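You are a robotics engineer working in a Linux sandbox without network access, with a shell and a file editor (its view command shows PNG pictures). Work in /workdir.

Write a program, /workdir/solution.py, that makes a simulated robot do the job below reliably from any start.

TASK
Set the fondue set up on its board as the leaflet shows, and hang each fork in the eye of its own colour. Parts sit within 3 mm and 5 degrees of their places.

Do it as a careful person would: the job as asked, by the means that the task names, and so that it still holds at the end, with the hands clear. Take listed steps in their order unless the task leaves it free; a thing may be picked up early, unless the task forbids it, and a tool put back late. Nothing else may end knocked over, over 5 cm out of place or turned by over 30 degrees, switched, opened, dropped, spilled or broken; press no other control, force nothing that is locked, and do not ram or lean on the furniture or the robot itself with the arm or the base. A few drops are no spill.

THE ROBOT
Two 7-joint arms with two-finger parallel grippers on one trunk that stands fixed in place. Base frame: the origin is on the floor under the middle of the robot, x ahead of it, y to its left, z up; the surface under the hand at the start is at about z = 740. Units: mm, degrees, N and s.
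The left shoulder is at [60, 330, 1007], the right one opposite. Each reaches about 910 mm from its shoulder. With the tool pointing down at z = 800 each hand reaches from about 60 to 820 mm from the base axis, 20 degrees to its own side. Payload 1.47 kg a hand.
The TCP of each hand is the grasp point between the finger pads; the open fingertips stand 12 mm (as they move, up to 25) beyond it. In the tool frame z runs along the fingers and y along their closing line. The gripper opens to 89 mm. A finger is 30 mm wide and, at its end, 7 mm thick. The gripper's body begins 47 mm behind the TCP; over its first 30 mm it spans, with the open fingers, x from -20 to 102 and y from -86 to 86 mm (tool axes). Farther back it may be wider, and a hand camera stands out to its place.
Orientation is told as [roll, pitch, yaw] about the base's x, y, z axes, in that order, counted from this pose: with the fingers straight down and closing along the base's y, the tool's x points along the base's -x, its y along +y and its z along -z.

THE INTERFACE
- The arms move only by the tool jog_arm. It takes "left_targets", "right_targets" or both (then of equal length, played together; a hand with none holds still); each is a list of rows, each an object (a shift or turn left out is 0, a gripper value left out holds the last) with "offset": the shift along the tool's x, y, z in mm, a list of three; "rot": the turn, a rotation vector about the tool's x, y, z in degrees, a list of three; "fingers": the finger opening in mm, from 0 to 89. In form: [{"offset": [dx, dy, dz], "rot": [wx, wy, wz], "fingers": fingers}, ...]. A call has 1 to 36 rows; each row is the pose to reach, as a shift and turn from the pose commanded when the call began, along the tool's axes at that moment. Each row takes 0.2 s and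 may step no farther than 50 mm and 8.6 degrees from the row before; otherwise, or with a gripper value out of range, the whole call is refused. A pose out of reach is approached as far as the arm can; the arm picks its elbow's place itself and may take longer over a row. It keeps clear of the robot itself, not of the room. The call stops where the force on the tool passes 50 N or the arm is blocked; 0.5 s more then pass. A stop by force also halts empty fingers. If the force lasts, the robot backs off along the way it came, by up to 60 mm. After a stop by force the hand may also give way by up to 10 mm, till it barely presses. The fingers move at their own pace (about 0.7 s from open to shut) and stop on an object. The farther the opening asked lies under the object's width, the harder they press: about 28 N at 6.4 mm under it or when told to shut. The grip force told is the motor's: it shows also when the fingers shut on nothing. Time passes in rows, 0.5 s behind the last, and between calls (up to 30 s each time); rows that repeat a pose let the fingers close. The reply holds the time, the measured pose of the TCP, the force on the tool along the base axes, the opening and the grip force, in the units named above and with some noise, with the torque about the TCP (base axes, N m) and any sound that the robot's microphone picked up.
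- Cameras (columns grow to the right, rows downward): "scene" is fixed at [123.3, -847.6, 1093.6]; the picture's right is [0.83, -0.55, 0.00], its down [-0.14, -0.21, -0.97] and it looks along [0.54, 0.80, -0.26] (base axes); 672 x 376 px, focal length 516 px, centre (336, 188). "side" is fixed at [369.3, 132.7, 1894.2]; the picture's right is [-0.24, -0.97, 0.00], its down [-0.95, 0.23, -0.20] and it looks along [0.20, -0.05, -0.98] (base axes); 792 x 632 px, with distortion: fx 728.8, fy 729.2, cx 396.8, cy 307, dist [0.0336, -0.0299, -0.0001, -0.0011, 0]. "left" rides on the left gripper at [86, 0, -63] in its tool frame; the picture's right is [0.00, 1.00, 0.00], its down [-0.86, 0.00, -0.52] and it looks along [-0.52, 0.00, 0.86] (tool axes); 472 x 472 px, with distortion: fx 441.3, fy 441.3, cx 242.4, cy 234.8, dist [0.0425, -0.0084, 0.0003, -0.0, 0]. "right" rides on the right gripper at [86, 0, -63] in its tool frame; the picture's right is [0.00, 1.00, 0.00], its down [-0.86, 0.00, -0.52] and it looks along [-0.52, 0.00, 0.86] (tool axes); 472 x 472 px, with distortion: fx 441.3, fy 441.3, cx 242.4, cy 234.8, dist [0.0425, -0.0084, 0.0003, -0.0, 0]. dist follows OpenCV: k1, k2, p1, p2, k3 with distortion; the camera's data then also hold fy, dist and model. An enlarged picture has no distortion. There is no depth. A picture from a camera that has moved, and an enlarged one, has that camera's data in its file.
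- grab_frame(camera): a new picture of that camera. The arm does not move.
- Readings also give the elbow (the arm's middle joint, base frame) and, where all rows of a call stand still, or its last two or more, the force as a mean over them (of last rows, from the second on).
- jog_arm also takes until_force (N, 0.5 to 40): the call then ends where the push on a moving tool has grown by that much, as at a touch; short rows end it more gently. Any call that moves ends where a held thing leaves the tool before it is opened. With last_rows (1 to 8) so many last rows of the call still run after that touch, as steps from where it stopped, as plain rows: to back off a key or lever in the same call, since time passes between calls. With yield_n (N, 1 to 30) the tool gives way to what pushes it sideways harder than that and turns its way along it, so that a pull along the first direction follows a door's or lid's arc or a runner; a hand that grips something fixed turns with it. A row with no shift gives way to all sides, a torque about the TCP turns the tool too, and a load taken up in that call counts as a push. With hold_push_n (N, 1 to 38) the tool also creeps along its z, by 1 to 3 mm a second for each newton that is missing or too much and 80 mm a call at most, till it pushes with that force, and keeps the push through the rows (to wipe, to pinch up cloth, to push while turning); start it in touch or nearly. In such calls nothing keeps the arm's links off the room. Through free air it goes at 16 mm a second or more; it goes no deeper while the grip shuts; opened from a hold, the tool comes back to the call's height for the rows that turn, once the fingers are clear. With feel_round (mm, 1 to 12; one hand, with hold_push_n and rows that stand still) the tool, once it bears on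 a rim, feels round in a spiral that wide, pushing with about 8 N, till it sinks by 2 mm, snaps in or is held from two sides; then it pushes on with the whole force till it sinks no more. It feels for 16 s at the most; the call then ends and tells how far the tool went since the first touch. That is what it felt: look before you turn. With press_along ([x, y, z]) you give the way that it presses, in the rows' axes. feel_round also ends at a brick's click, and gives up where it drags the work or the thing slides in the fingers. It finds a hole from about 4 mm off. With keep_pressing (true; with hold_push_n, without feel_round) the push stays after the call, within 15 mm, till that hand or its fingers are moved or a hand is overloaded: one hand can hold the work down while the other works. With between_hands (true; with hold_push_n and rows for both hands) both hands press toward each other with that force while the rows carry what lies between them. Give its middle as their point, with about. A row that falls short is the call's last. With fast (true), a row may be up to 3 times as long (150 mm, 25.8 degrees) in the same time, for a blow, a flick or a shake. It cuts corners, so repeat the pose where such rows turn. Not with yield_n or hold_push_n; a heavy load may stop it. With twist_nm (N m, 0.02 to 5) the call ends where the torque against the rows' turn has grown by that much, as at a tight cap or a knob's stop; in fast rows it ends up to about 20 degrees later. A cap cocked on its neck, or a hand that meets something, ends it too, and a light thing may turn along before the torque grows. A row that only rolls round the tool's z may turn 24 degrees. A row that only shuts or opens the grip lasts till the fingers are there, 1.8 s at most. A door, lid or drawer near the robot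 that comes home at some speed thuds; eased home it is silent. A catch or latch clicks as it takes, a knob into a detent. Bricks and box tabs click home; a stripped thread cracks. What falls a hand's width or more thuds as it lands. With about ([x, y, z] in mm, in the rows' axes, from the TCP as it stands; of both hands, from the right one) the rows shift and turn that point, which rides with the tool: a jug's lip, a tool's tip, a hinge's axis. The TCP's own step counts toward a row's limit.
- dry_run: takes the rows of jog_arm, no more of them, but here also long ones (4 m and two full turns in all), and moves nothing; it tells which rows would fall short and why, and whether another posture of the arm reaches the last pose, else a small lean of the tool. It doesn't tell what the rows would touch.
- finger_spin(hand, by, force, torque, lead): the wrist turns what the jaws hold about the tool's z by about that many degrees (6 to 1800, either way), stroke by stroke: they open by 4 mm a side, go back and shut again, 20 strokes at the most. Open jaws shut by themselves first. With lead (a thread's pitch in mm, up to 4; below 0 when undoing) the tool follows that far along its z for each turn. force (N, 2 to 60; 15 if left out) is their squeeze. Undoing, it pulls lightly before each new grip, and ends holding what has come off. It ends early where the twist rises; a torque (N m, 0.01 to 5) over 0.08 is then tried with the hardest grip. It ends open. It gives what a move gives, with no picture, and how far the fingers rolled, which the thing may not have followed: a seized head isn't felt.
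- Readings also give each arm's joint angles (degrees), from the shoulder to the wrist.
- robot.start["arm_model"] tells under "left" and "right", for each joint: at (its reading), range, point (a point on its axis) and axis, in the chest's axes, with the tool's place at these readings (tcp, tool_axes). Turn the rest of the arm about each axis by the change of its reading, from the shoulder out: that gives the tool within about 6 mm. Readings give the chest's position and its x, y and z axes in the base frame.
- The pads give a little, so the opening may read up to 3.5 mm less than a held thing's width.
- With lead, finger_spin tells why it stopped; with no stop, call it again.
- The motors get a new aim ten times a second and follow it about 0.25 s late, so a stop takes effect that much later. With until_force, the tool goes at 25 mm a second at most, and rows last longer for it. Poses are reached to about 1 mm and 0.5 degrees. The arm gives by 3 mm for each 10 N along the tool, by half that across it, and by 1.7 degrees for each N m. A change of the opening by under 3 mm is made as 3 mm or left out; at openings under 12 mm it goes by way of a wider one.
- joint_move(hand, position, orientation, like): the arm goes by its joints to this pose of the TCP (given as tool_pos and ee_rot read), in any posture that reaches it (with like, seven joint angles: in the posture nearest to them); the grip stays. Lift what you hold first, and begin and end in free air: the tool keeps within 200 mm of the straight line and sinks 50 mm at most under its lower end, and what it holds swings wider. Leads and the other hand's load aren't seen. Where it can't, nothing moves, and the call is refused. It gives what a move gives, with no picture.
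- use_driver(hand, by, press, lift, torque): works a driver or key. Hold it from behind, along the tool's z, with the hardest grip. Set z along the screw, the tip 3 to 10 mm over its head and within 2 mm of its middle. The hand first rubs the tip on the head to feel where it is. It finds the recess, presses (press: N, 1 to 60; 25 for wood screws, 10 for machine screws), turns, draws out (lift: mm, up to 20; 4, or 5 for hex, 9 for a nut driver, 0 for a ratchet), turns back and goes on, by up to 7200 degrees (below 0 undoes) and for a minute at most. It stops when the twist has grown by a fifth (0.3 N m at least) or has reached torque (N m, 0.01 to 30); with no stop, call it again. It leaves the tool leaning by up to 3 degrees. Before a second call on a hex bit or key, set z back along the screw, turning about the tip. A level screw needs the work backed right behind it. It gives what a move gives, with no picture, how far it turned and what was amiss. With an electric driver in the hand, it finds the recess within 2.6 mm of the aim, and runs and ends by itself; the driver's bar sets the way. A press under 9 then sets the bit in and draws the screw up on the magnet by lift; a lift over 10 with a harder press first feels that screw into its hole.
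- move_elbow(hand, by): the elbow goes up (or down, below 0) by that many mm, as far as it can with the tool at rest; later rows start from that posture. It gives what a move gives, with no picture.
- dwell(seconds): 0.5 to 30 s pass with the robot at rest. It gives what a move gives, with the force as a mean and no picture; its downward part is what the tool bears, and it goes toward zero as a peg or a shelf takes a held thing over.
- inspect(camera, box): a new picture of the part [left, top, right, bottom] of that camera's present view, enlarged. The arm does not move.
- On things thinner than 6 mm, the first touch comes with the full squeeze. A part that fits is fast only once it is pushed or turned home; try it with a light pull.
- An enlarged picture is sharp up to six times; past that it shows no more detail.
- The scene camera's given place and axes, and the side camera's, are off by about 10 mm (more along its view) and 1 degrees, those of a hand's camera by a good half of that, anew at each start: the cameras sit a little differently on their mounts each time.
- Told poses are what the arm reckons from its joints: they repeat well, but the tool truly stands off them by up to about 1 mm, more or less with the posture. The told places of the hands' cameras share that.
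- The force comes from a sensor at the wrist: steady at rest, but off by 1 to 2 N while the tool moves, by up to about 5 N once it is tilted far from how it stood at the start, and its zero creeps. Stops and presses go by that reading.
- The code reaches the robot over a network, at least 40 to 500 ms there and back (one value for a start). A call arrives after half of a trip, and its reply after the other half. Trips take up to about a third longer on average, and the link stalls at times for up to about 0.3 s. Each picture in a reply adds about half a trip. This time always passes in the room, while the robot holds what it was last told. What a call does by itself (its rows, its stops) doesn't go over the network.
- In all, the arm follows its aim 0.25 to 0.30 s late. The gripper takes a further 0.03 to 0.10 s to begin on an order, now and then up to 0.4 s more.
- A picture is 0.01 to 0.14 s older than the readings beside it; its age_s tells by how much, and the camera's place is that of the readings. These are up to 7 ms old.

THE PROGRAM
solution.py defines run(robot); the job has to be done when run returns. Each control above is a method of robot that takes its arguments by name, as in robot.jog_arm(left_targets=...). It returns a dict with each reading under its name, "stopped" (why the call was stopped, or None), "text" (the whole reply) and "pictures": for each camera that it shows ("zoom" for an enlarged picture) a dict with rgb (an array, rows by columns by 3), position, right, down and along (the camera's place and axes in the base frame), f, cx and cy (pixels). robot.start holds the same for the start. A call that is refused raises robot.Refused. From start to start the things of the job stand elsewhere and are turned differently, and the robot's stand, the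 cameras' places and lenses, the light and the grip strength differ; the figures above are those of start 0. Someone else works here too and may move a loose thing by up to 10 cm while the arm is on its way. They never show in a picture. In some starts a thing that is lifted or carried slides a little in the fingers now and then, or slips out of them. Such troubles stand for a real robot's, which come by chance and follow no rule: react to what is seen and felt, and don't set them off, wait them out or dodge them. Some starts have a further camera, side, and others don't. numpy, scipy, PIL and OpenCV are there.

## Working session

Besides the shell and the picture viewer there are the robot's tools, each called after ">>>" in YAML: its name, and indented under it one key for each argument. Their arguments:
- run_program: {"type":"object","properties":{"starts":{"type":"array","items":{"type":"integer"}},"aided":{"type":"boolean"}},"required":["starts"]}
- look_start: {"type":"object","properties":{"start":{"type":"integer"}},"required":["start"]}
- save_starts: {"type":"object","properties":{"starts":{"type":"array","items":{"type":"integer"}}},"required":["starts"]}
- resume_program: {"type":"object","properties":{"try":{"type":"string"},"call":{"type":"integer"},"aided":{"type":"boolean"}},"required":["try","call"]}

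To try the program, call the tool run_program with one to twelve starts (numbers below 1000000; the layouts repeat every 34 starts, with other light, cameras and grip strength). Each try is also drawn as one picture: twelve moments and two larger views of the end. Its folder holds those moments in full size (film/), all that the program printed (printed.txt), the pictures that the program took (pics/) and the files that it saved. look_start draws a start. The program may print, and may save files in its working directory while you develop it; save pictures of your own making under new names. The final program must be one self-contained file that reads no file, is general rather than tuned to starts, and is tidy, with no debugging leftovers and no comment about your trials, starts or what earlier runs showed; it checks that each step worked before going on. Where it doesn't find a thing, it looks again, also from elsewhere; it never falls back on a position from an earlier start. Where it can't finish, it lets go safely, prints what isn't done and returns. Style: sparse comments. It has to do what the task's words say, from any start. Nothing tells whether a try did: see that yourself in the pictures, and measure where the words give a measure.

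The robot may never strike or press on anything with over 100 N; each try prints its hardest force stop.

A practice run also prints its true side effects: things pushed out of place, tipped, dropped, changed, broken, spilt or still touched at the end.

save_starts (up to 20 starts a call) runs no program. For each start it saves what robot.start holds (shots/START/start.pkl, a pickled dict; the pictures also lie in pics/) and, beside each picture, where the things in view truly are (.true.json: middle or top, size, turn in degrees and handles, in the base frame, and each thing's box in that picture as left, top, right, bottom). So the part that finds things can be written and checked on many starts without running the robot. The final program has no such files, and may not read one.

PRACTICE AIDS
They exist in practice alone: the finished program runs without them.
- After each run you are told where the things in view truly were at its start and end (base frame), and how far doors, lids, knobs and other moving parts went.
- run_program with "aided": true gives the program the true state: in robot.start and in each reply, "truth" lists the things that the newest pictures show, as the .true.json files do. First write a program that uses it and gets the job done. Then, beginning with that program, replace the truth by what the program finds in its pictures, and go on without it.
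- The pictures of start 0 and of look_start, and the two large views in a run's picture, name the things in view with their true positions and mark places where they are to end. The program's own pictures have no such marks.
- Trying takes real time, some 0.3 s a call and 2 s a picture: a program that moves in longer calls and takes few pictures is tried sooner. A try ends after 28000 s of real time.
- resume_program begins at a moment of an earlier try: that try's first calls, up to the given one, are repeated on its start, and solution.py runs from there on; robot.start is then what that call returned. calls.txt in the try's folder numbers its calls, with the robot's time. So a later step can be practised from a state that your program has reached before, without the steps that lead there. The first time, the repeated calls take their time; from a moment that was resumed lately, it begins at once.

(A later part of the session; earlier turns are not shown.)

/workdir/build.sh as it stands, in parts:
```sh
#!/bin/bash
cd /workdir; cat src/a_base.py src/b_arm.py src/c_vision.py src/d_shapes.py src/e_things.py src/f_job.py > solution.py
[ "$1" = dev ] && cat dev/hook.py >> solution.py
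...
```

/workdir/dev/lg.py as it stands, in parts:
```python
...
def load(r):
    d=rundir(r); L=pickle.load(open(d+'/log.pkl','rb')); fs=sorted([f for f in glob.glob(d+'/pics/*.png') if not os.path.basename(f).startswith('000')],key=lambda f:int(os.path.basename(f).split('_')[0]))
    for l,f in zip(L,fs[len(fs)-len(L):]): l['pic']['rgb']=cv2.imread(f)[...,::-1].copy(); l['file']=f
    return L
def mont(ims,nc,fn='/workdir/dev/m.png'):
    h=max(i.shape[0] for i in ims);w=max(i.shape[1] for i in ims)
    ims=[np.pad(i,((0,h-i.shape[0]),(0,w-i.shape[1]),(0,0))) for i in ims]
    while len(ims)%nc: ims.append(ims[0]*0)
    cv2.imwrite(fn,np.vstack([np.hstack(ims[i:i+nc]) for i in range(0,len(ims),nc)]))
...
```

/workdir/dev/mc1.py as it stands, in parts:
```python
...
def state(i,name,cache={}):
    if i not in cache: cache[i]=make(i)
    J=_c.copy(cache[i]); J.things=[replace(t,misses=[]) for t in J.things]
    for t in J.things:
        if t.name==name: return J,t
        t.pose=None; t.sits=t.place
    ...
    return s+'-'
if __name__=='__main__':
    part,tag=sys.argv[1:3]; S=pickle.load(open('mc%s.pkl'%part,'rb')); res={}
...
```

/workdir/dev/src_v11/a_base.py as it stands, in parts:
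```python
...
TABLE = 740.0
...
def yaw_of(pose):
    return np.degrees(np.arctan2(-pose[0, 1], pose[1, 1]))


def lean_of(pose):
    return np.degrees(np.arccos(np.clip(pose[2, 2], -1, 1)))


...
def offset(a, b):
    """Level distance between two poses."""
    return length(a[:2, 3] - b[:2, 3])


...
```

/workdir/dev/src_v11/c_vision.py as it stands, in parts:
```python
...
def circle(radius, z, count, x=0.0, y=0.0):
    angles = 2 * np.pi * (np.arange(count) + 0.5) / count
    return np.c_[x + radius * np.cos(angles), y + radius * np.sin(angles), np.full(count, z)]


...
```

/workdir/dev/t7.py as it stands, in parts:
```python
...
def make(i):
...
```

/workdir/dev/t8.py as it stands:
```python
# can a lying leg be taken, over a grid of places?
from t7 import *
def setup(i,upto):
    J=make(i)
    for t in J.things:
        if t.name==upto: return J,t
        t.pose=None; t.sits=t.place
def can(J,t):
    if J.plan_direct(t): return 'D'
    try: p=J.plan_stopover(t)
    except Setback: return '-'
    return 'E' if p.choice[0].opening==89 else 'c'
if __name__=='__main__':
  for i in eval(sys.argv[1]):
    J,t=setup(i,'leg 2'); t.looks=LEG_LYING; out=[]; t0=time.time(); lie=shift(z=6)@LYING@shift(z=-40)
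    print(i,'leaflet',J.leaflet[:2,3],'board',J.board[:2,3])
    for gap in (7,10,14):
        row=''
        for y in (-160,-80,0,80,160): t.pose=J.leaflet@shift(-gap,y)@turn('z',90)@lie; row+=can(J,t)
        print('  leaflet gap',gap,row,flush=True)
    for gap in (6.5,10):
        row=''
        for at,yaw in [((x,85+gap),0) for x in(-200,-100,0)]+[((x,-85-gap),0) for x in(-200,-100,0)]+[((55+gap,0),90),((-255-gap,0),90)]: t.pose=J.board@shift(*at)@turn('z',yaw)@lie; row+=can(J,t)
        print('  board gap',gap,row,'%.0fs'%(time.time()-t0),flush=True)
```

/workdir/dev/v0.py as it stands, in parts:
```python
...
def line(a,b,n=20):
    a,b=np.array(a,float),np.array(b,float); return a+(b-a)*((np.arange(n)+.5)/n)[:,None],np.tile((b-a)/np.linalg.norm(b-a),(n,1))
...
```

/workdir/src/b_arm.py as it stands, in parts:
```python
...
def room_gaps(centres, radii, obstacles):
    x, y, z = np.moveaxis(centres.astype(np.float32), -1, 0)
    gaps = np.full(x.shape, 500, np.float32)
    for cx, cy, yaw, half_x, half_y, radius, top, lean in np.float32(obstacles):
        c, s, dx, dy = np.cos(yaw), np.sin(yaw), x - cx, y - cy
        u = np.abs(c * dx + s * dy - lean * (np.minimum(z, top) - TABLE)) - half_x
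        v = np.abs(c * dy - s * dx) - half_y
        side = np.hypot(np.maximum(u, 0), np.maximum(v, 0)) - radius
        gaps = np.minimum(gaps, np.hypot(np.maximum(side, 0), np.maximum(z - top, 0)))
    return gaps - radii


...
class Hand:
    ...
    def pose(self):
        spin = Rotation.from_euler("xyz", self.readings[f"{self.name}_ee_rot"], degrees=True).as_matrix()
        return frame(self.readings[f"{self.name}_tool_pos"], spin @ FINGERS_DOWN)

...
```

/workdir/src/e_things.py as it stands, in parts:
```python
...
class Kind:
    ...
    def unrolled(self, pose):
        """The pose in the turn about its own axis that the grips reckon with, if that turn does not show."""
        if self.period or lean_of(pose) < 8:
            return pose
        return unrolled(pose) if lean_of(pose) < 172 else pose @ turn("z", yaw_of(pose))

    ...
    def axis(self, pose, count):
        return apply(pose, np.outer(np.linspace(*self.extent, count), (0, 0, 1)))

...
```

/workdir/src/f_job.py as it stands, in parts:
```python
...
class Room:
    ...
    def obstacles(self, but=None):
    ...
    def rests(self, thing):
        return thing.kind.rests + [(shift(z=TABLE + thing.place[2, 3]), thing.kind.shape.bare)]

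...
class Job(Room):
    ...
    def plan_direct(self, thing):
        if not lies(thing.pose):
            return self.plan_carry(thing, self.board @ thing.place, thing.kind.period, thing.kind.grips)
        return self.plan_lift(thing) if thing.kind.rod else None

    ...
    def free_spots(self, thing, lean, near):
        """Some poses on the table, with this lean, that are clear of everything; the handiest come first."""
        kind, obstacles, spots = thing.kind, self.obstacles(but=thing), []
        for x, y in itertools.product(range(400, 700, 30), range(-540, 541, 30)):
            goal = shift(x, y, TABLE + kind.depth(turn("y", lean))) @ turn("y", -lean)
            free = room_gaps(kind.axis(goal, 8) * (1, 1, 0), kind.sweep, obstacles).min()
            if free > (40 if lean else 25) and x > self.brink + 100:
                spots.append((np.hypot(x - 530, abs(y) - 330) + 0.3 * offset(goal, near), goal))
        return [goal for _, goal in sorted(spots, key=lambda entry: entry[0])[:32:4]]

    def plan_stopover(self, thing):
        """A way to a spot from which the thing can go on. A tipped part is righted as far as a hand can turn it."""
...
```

```bash
cd /workdir && python - <<'E'
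def sub(p,old,new):
    s=open(p).read(); assert s.count(old)==1,(p,old); open(p,'w').write(s.replace(old,new))
sub('src/f_job.py','''        kind, obstacles, spots = thing.kind, self.obstacles(but=thing), []
''','''        kind, obstacles, spots, chosen = thing.kind, self.obstacles(but=thing), [], []
''')
sub('src/f_job.py','''            if free > (40 if lean else 25) and x > self.brink + 100:
                spots.append((np.hypot(x - 530, abs(y) - 330) + 0.3 * offset(goal, near), goal))
        return [goal for _, goal in sorted(spots, key=lambda entry: entry[0])[:32:4]]
''','''            if free > 22 and x > self.brink + 100:
                spots.append((np.hypot(x - 530, abs(y) - 330) + 0.3 * offset(goal, near) - 9 * min(free, 40), goal))
        for _, goal in sorted(spots, key=lambda entry: entry[0]):
            if all(offset(goal, other) > 80 for other in chosen):
                chosen.append(goal)
        return chosen
''')
E
cd dev; cat > q5.py <<'E'
from mc1 import *
for part,n in [(0,37),(0,78),(1,107),(1,134)]:
    i,name,P,j,on=pickle.load(open('mc%s.pkl'%part,'rb'))[n]
    J,t=state(i,name); t.pose=t.kind.unrolled(P); t.looks=t.kind.rests[j][1]; out=[]
    for goal in J.free_spots(t,90,P):
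        t.pose=goal; p=J.plan_direct(t); out.append('%d,%d%s'%(*goal[:2,3],p.hand.name[0].upper() if p else ''))
    print(i,name,len(out),' '.join(out))
for part,n in [(0,48),(0,160),(1,91),(1,100)]:
    i,name,P,j,on=pickle.load(open('mc%s.pkl'%part,'rb'))[n]
    J,t=state(i,name); t.pose=t.kind.unrolled(P); t.looks=t.kind.rests[j][1]
    print(i,name,['%d,%d'%tuple(g[:2,3]) for g in J.free_spots(t,lean_of(P),P)])
    for _ in range(2):
        t0=time.time(); p=J.plan_stopover(t); t.pose=t.kind.unrolled(p.choice[2]); print('   ',p.hand.name,t.pose[:3,3],lean_of(t.pose),yaw_of(t.pose),time.time()-t0)
        if lean_of(t.pose)<45: break
E
python q5.py
```

```text
6 leg 1 14 550,-390 640,-390 460,-390 400,-330 550,-480 400,-240 640,-480 460,-480 400,-150L 400,450L 640,450 400,-540 670,540 400,-60L
14 leg 1 15 580,-420 490,-420 670,-390 400,-390 640,-480 550,-510 430,-480 580,420L 400,-120L 490,450L 670,420L 400,450L 550,510L 400,210L 460,540L
23 leg 1 10 610,-420 520,-450 670,-480 430,-450 580,-510 490,-540 460,420L 550,420L 400,-540 460,510L
29 leg 1 12 550,-390 640,-360 460,-390 610,-450 520,390L 520,-480 400,-450 670,-510 580,-540 430,420L 460,-540 430,510L
8 snuffer ['550,-300', '520,330', '400,-300', '430,300', '460,390', '580,270', '520,450', '400,450', '580,510', '460,510', '670,540']
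    right [ 550. -300.  770.] 129.0 5.440356551560444e-16 9.211139440536499
    right [ 400. -300.  752.] 39.999999999999986 1.6755833756195446e-15 10.641247034072876
28 burner cover ['460,-240', '400,330', '640,-510', '670,330', '580,300', '400,480', '610,510', '520,540']
    right [ 460. -240.  754.] 180.0 -0.0 4.489543914794922
    right [ 460. -240.  769.] 90.00000000000001 90.0 1.023526668548584
19 snuffer ['400,-360', '400,-450', '460,360', '550,330', '430,-540', '670,-540', '490,450', '400,300', '400,420', '550,510', '430,510', '640,540']
    right [ 400. -360.  764.] 180.0 -0.0 4.912495851516724
    right [ 670. -540.  759.] 90.00000000000001 180.0 6.95606803894043
21 snuffer ['640,-450', '610,-540', '520,300', '670,300', '460,420', '400,360', '490,510', '400,480', '670,510', '580,540', '670,120']
    right [ 640. -450.  764.] 180.0 1.4124500153760508e-30 4.270831346511841
    right [ 640. -540.  759.] 90.00000000000001 90.0 1.4324135780334473
```

```bash
cd /workdir/dev; cat > mapp.py <<'E'
from mc1 import *
def draw(J,t,title='',extra=()):
    xs,ys=np.arange(1000,250,-2.5),np.arange(650,-650,-2.5); G=np.stack(np.meshgrid(xs,ys,indexing='ij'),-1)
    im=np.full(G.shape[:2]+(3,),255,np.uint8); obs=J.obstacles(but=t)
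    for z,c in ((0,200),(24,160),(60,110),(130,40)): im[room_gaps(np.dstack([G,np.full(G.shape[:2],TABLE+z)]),0,obs)<=0]=c
    px=lambda p:(int((650-p[1])/2.5),int((1000-p[0])/2.5))
    for P,c in [(t.pose,(0,0,255))]+[(e,(0,160,0)) for e in extra]:
        a,b=t.kind.axis(P,2); cv2.line(im,px(a),px(b),c,max(2,int(t.kind.radius/1.25))); cv2.circle(im,px(b),2,(255,0,0),-1)
    cv2.putText(im,title,(3,12),0,.45,(0,0,255),1); return im
if __name__=='__main__':
    ims=[]
    for part,n in eval(sys.argv[1]):
        i,name,P,j,on=pickle.load(open('mc%s.pkl'%part,'rb'))[n]
        J,t=state(i,name); t.pose=t.kind.unrolled(P)
        ims.append(draw(J,t,'%s/%s L%d %s'%(part,n,i,name),J.free_spots(t,lean_of(P),P)))
    mont(ims,3)
E
python mapp.py "[(1,107),(1,134),(0,6),(0,10),(0,66),(0,90),(0,115),(0,116),(0,130),(0,148),(0,174),(1,39),(1,47),(1,101),(1,102),(1,106),(1,155),(1,159)]"
```

```text
(no output)
```

View /workdir/dev/m.png

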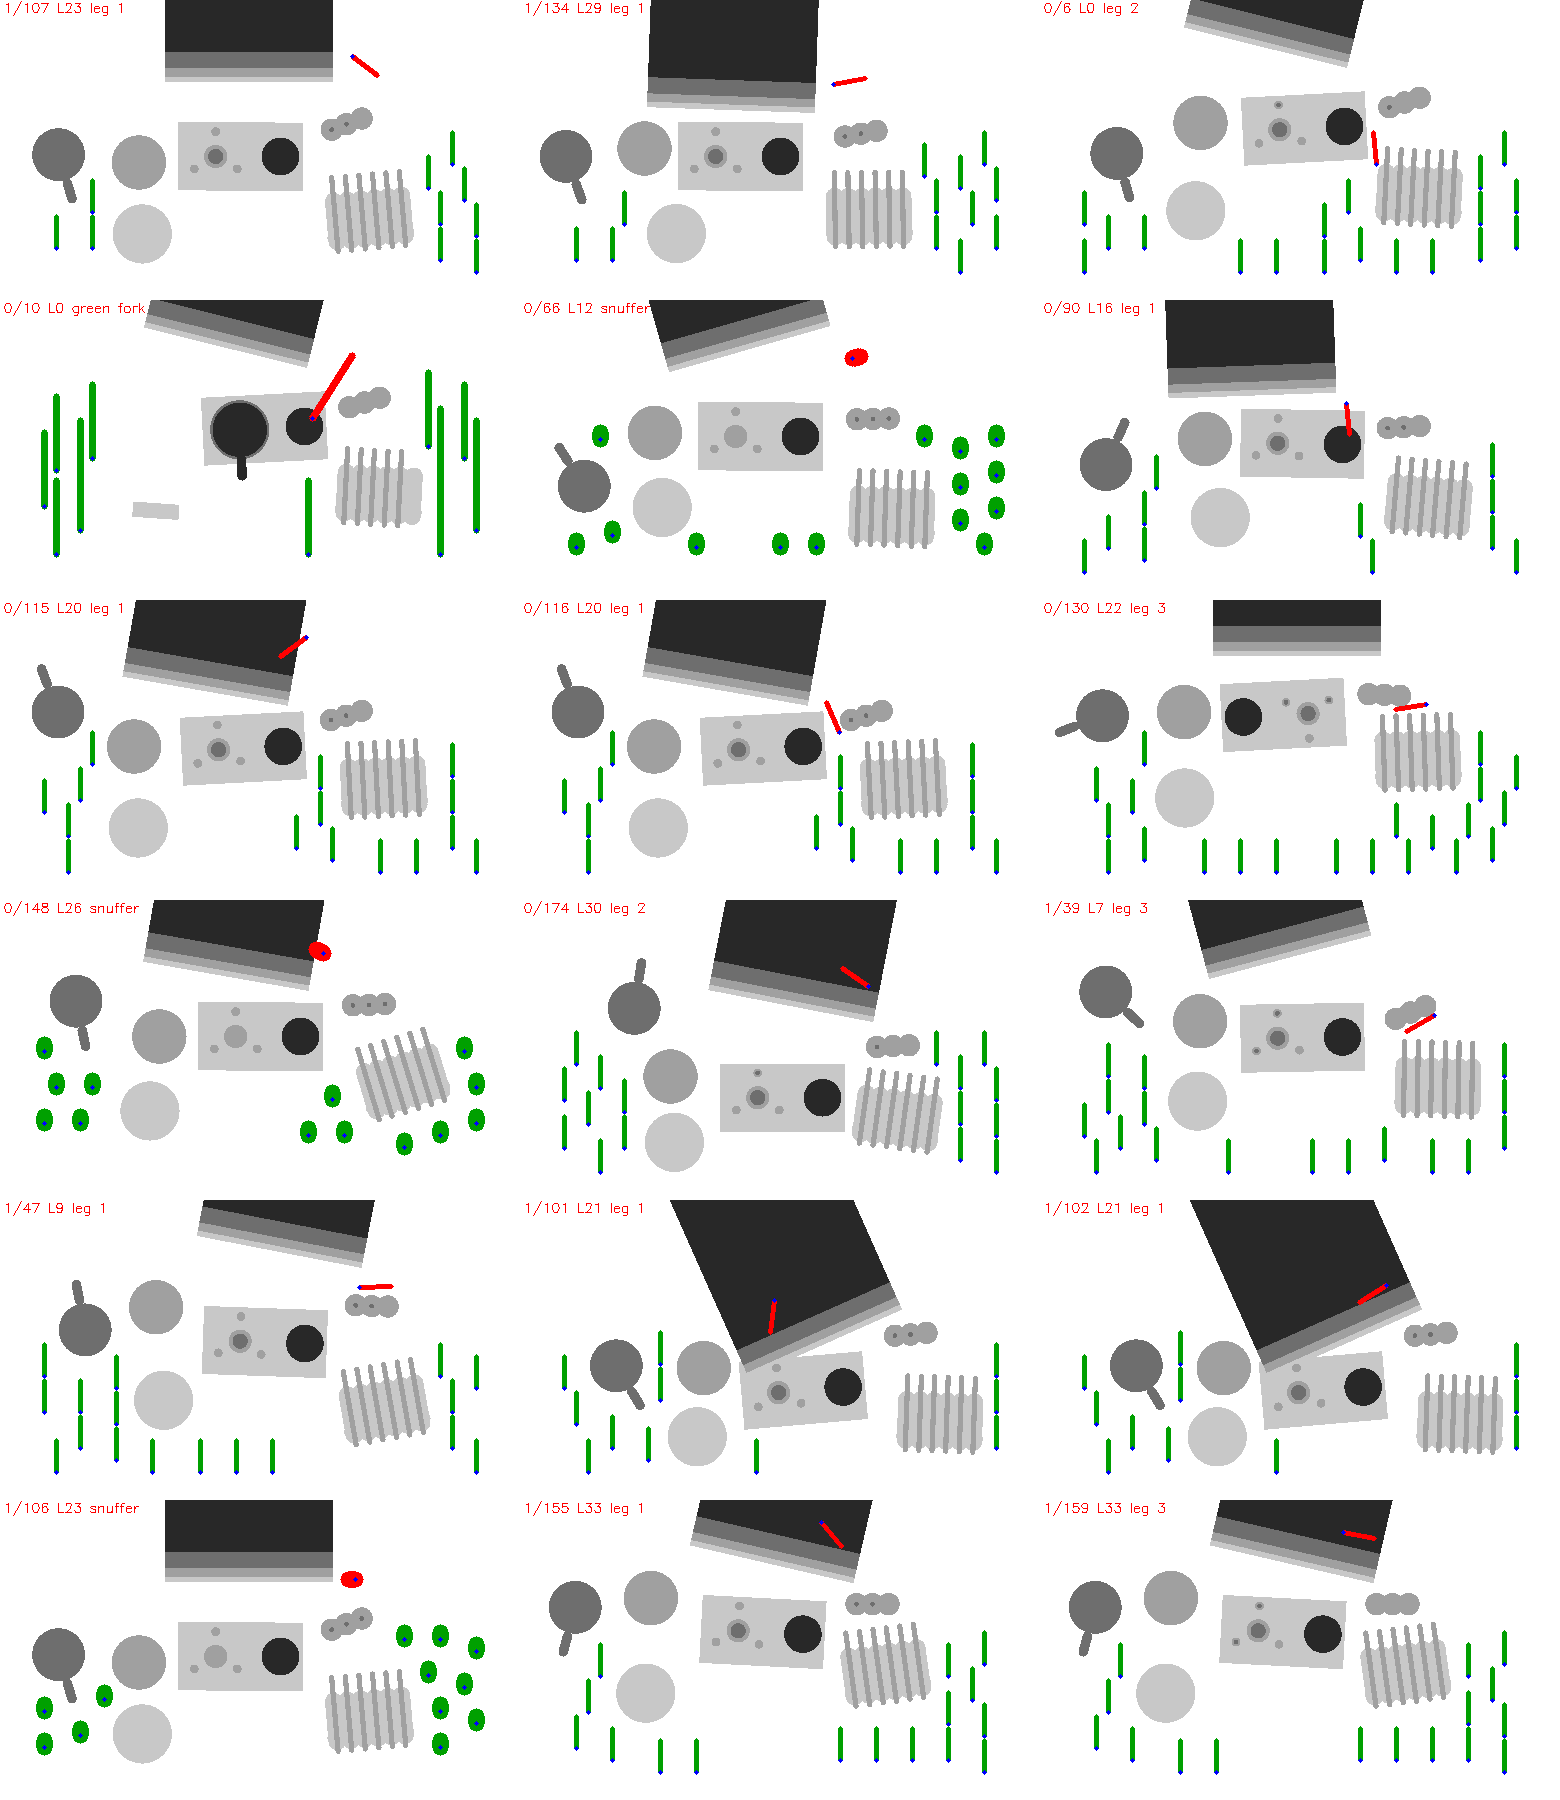

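```bash
cd /workdir && python - <<'E'
def sub(p,old,new):
    s=open(p).read(); assert s.count(old)==1,(p,old); open(p,'w').write(s.replace(old,new))
sub('src/b_arm.py','(np.minimum(z, top) - TABLE)','(np.clip(z, TABLE, top) - TABLE)')
E
cd dev; export OMP_NUM_THREADS=1 OPENBLAS_NUM_THREADS=1; (python mc0.py 0 & python mc0.py 1; wait); (python mc1.py 0 c > mcc0.txt & python mc1.py 1 c > mcc1.txt; wait) ; cat mcc0.txt mcc1.txt
```

```text
204
219
Still running in the background as job /tmp/bash_jobs.1000/f821d90d3515 (pid 16098).
```

```bash
cd /workdir/dev; cat mcc0.txt mcc1.txt
```

```text
0 4 0 leg 1 -  lean 90 [ 822. -102.] rel [ -1. 137.] yaw 72 35s
0 12 0 blue fork - on lean 90 [738. -30.] rel [-77.  57.] yaw -146 40s
0 22 2 leg 3 - on lean 90 [ 706. -113.] rel [-45.  24.] yaw -9 56s
0 44 4 purple fork - on lean 90 [550.  -9.] rel [  6. -20.] yaw -38 64s
0 81 10 blue fork - on lean 90 [ 653. -176.] rel [20. -1.] yaw 32 35s
0 99 14 leg 1 - on lean 90 [697. -25.] rel [-29.  65.] yaw 117 54s
0 105 14 red fork - on lean 90 [673. -14.] rel [-39.  40.] yaw 61 46s
0 110 16 snuffer -  lean 129 [ 839. -236.] rel [127. 201.] yaw 101 24s
1 7 1 leg 2 - on lean 90 [592. -14.] rel [-44.  47.] yaw -41 64s
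1 30 5 leg 3 -  lean 90 [ 674. -160.] rel [ 0. 99.] yaw -91 35s
1 65 11 leg 3 - on lean 90 [ 651. -121.] rel [-38.  22.] yaw 96 52s
1 81 13 white fork - on lean 90 [ 598. -100.] rel [-50. -62.] yaw -75 45s
1 88 15 leg 1 -  lean 90 [ 802. -254.] rel [98. 90.] yaw -112 52s
1 91 15 leg 3 - on lean 90 [ 763. -128.] rel [-27.  49.] yaw 115 55s
1 92 15 leg 3 -  lean 90 [ 817. -143.] rel [-13. 104.] yaw -90 45s
1 93 15 green fork -  lean 90 [ 682. -223.] rel [ 70. -30.] yaw -2 51s
1 105 17 leg 3 - on lean 90 [619. -56.] rel [-7. 40.] yaw -97 53s
```

```bash
kill -- -$(cat /tmp/bash_jobs.1000/f821d90d3515/pid); cd /workdir/dev; cat >> mapp.py <<'E'
E
cat > q6.py <<'E'
from mapp import *
ims=[]
for i in eval(sys.argv[1]):
    J=make(i); W=[]
    for t in J.things:
        if t.name in('snuffer','leg 1','leg 2','leg 3'):
            p=J.plan_direct(t)
            if t.name=='snuffer': im=draw(J,t,'L%d'%i)
            if p: W.append(np.array([w[:3,3] for w in p.choice[1]]))
        t.pose=None; t.sits=t.place
    for w,c in zip(W,[(0,0,255),(0,170,0),(255,0,0),(200,0,200)]):
        px=np.c_[(650-w[:,1])/2.5,(1000-w[:,0])/2.5].astype(np.int32); cv2.polylines(im,[px],False,c,1,cv2.LINE_AA); cv2.putText(im,'%d'%(w[:,2].max()-TABLE),(430,20+15*[k is w for k in W].index(True)),0,.45,c,1)
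    ims.append(im)
mont(ims,3)
E
python q6.py "range(0,18)"
```

```text
(no output)
```

View /workdir/dev/m.png

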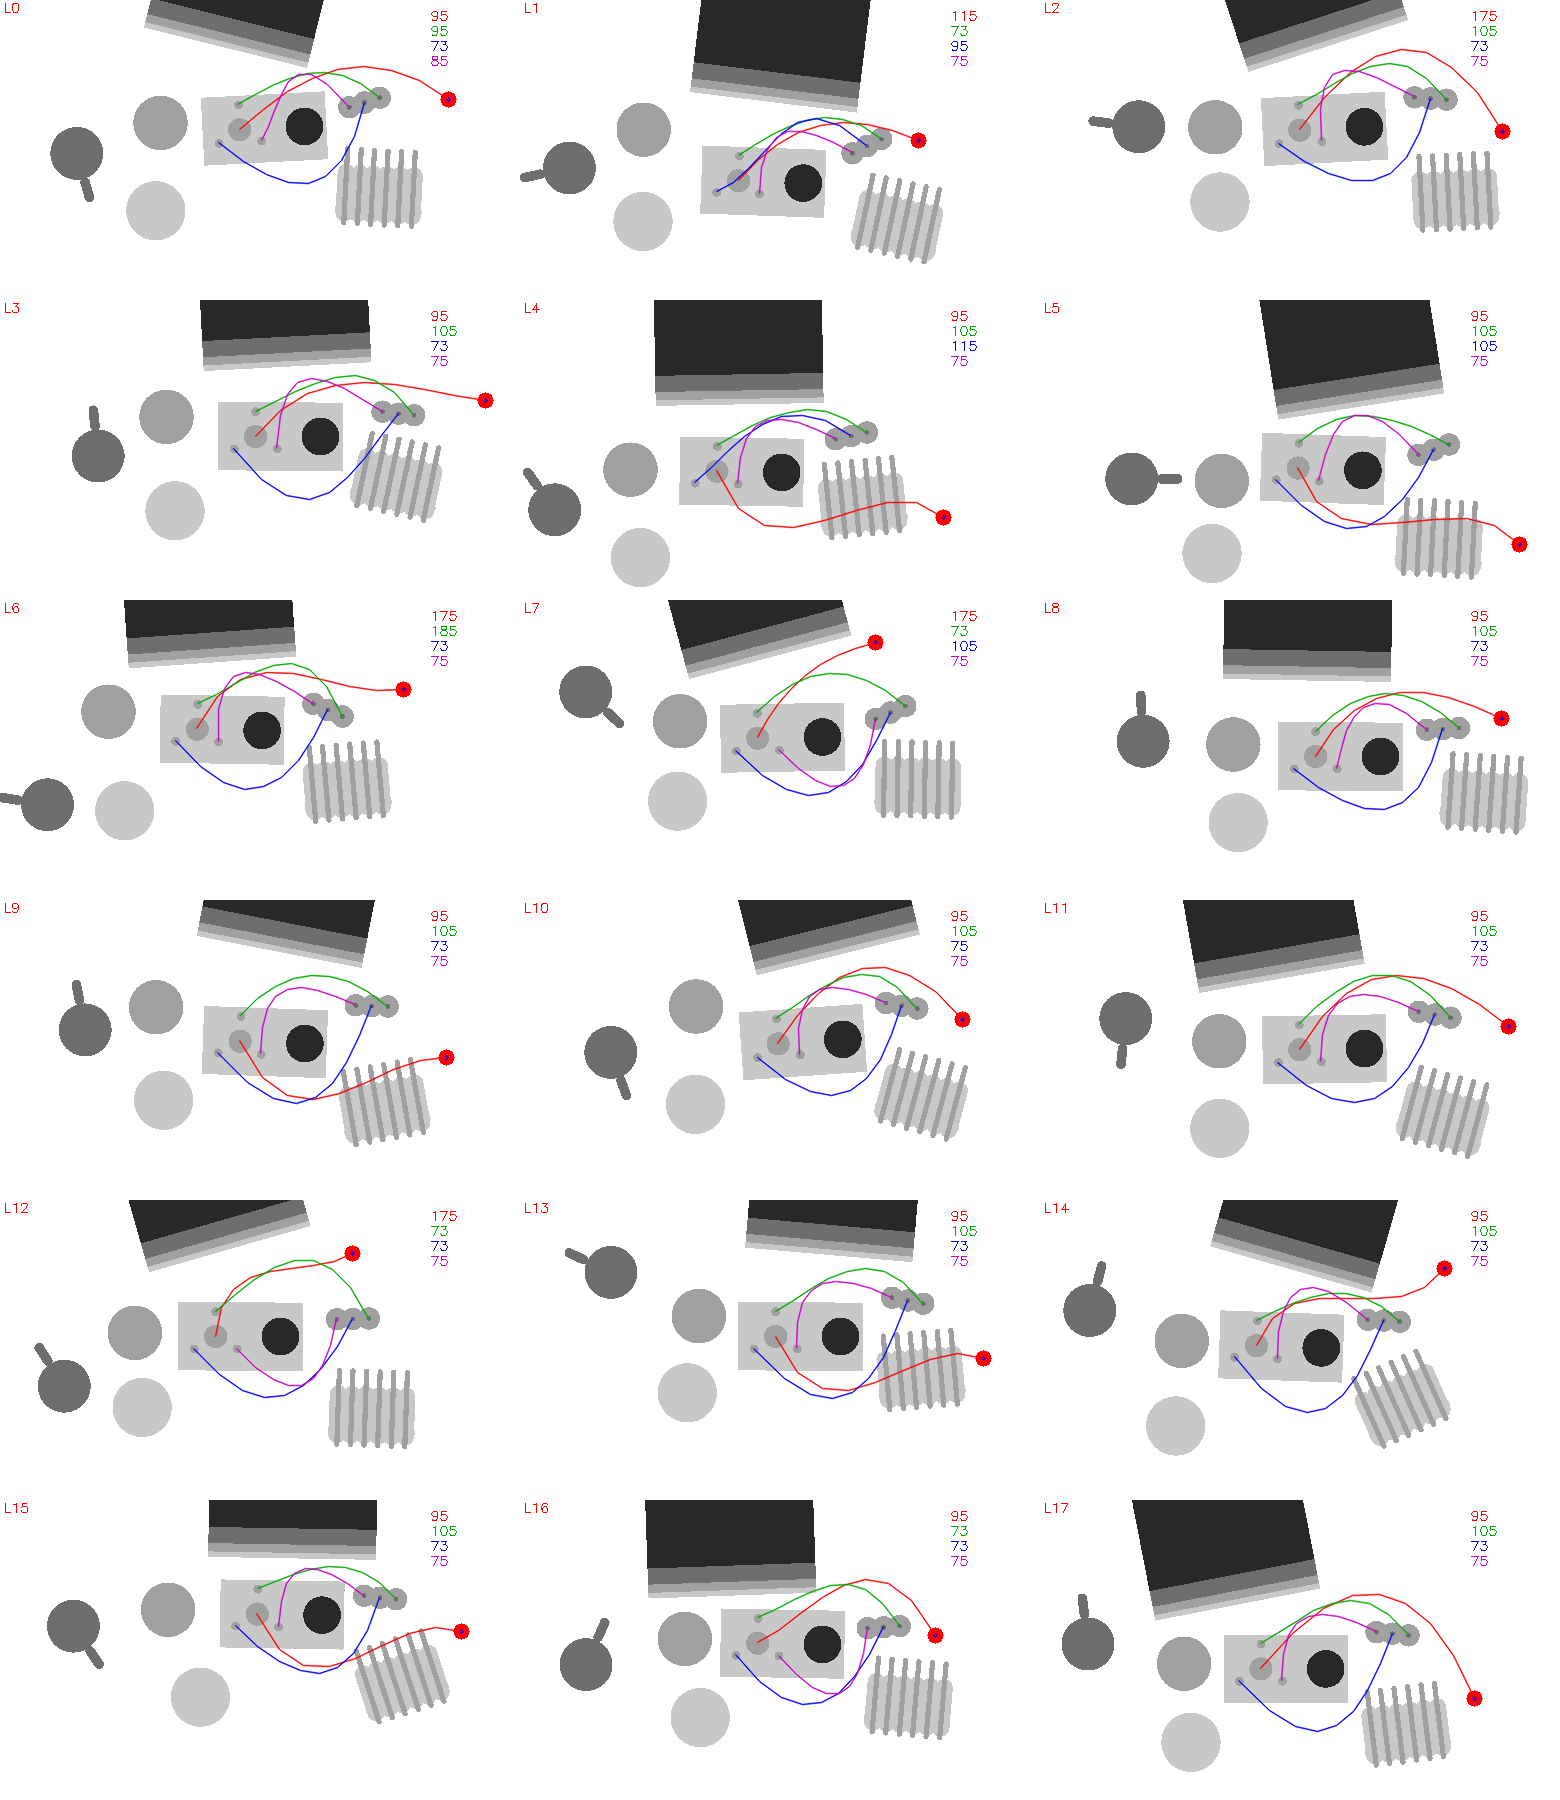

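```bash
cd /workdir && ls && ls dev | head -100 && wc -l src/*.py solution.py && diff -rq src dev/src_v11; cmp solution.py dev/final_v11.py; ps aux | grep python | head
```

```text
build.sh
dev
pics
runs
shots
solution.py
src
start0
a1.py
a2.py
a3.py
a3.txt
a4.py
a5.py
a5a.txt
a5b.txt
a6.py
a7.py
a8.py
b1.py
b10.py
b11.py
b12.py
b2.py
b3.py
b4.py
b5.py
b6.py
b7.py
b8.py
b9.py
cal.pkl
cal_009_start30.pkl
cal_011_start2.pkl
cal_011_start22.pkl
cal_011_start3.pkl
cal_011_start4.pkl
cal_011_start6.pkl
cal_011_start8.pkl
chk.py
end11.txt
ends.py
f0.pkl
f1.pkl
final_v10.py
final_v11.py
final_v9.py
fn.pkl
fo.pkl
forks.pkl
forks2.pkl
forks2s.pkl
forkss.pkl
g0.py
g1.npy
g1.py
g2.py
g3.py
held.pkl
heldall.pkl
hook.py
kin0.py
kin1.py
leaf.py
lg.py
m.png
m1.png
m_ends.png
m_mis.png
mapp.py
mc0.pkl
mc0.py
mc1.pkl
mc1.py
mca0.txt
mca1.txt
mcb0.txt
mcb1.txt
mcc0.txt
mcc1.txt
mcr_a_0.pkl
mcr_a_1.pkl
mcr_b_0.pkl
mcr_b_1.pkl
mis.py
mont.py
o1.txt
o17.txt
o18.txt
o2.txt
off.py
p1.py
p2.py
p3.py
p4.py
p5.py
p6.py
p7.py
p8.pkl
p8.py
p9.py
potc.pkl
potp.pkl
potpaint.pkl
potviews.pkl
q1.py
q2.py
q3.py
   141 src/a_base.py
   375 src/b_arm.py
   481 src/c_vision.py
   126 src/d_shapes.py
   234 src/e_things.py
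   815 src/f_job.py
  2148 solution.py
  4320 total
Files src/b_arm.py and dev/src_v11/b_arm.py differ
Files src/e_things.py and dev/src_v11/e_things.py differ
Files src/f_job.py and dev/src_v11/f_job.py differ
agent    16376  0.0  0.0   4320  2608 ?        S    19:30   0:00 grep python
```

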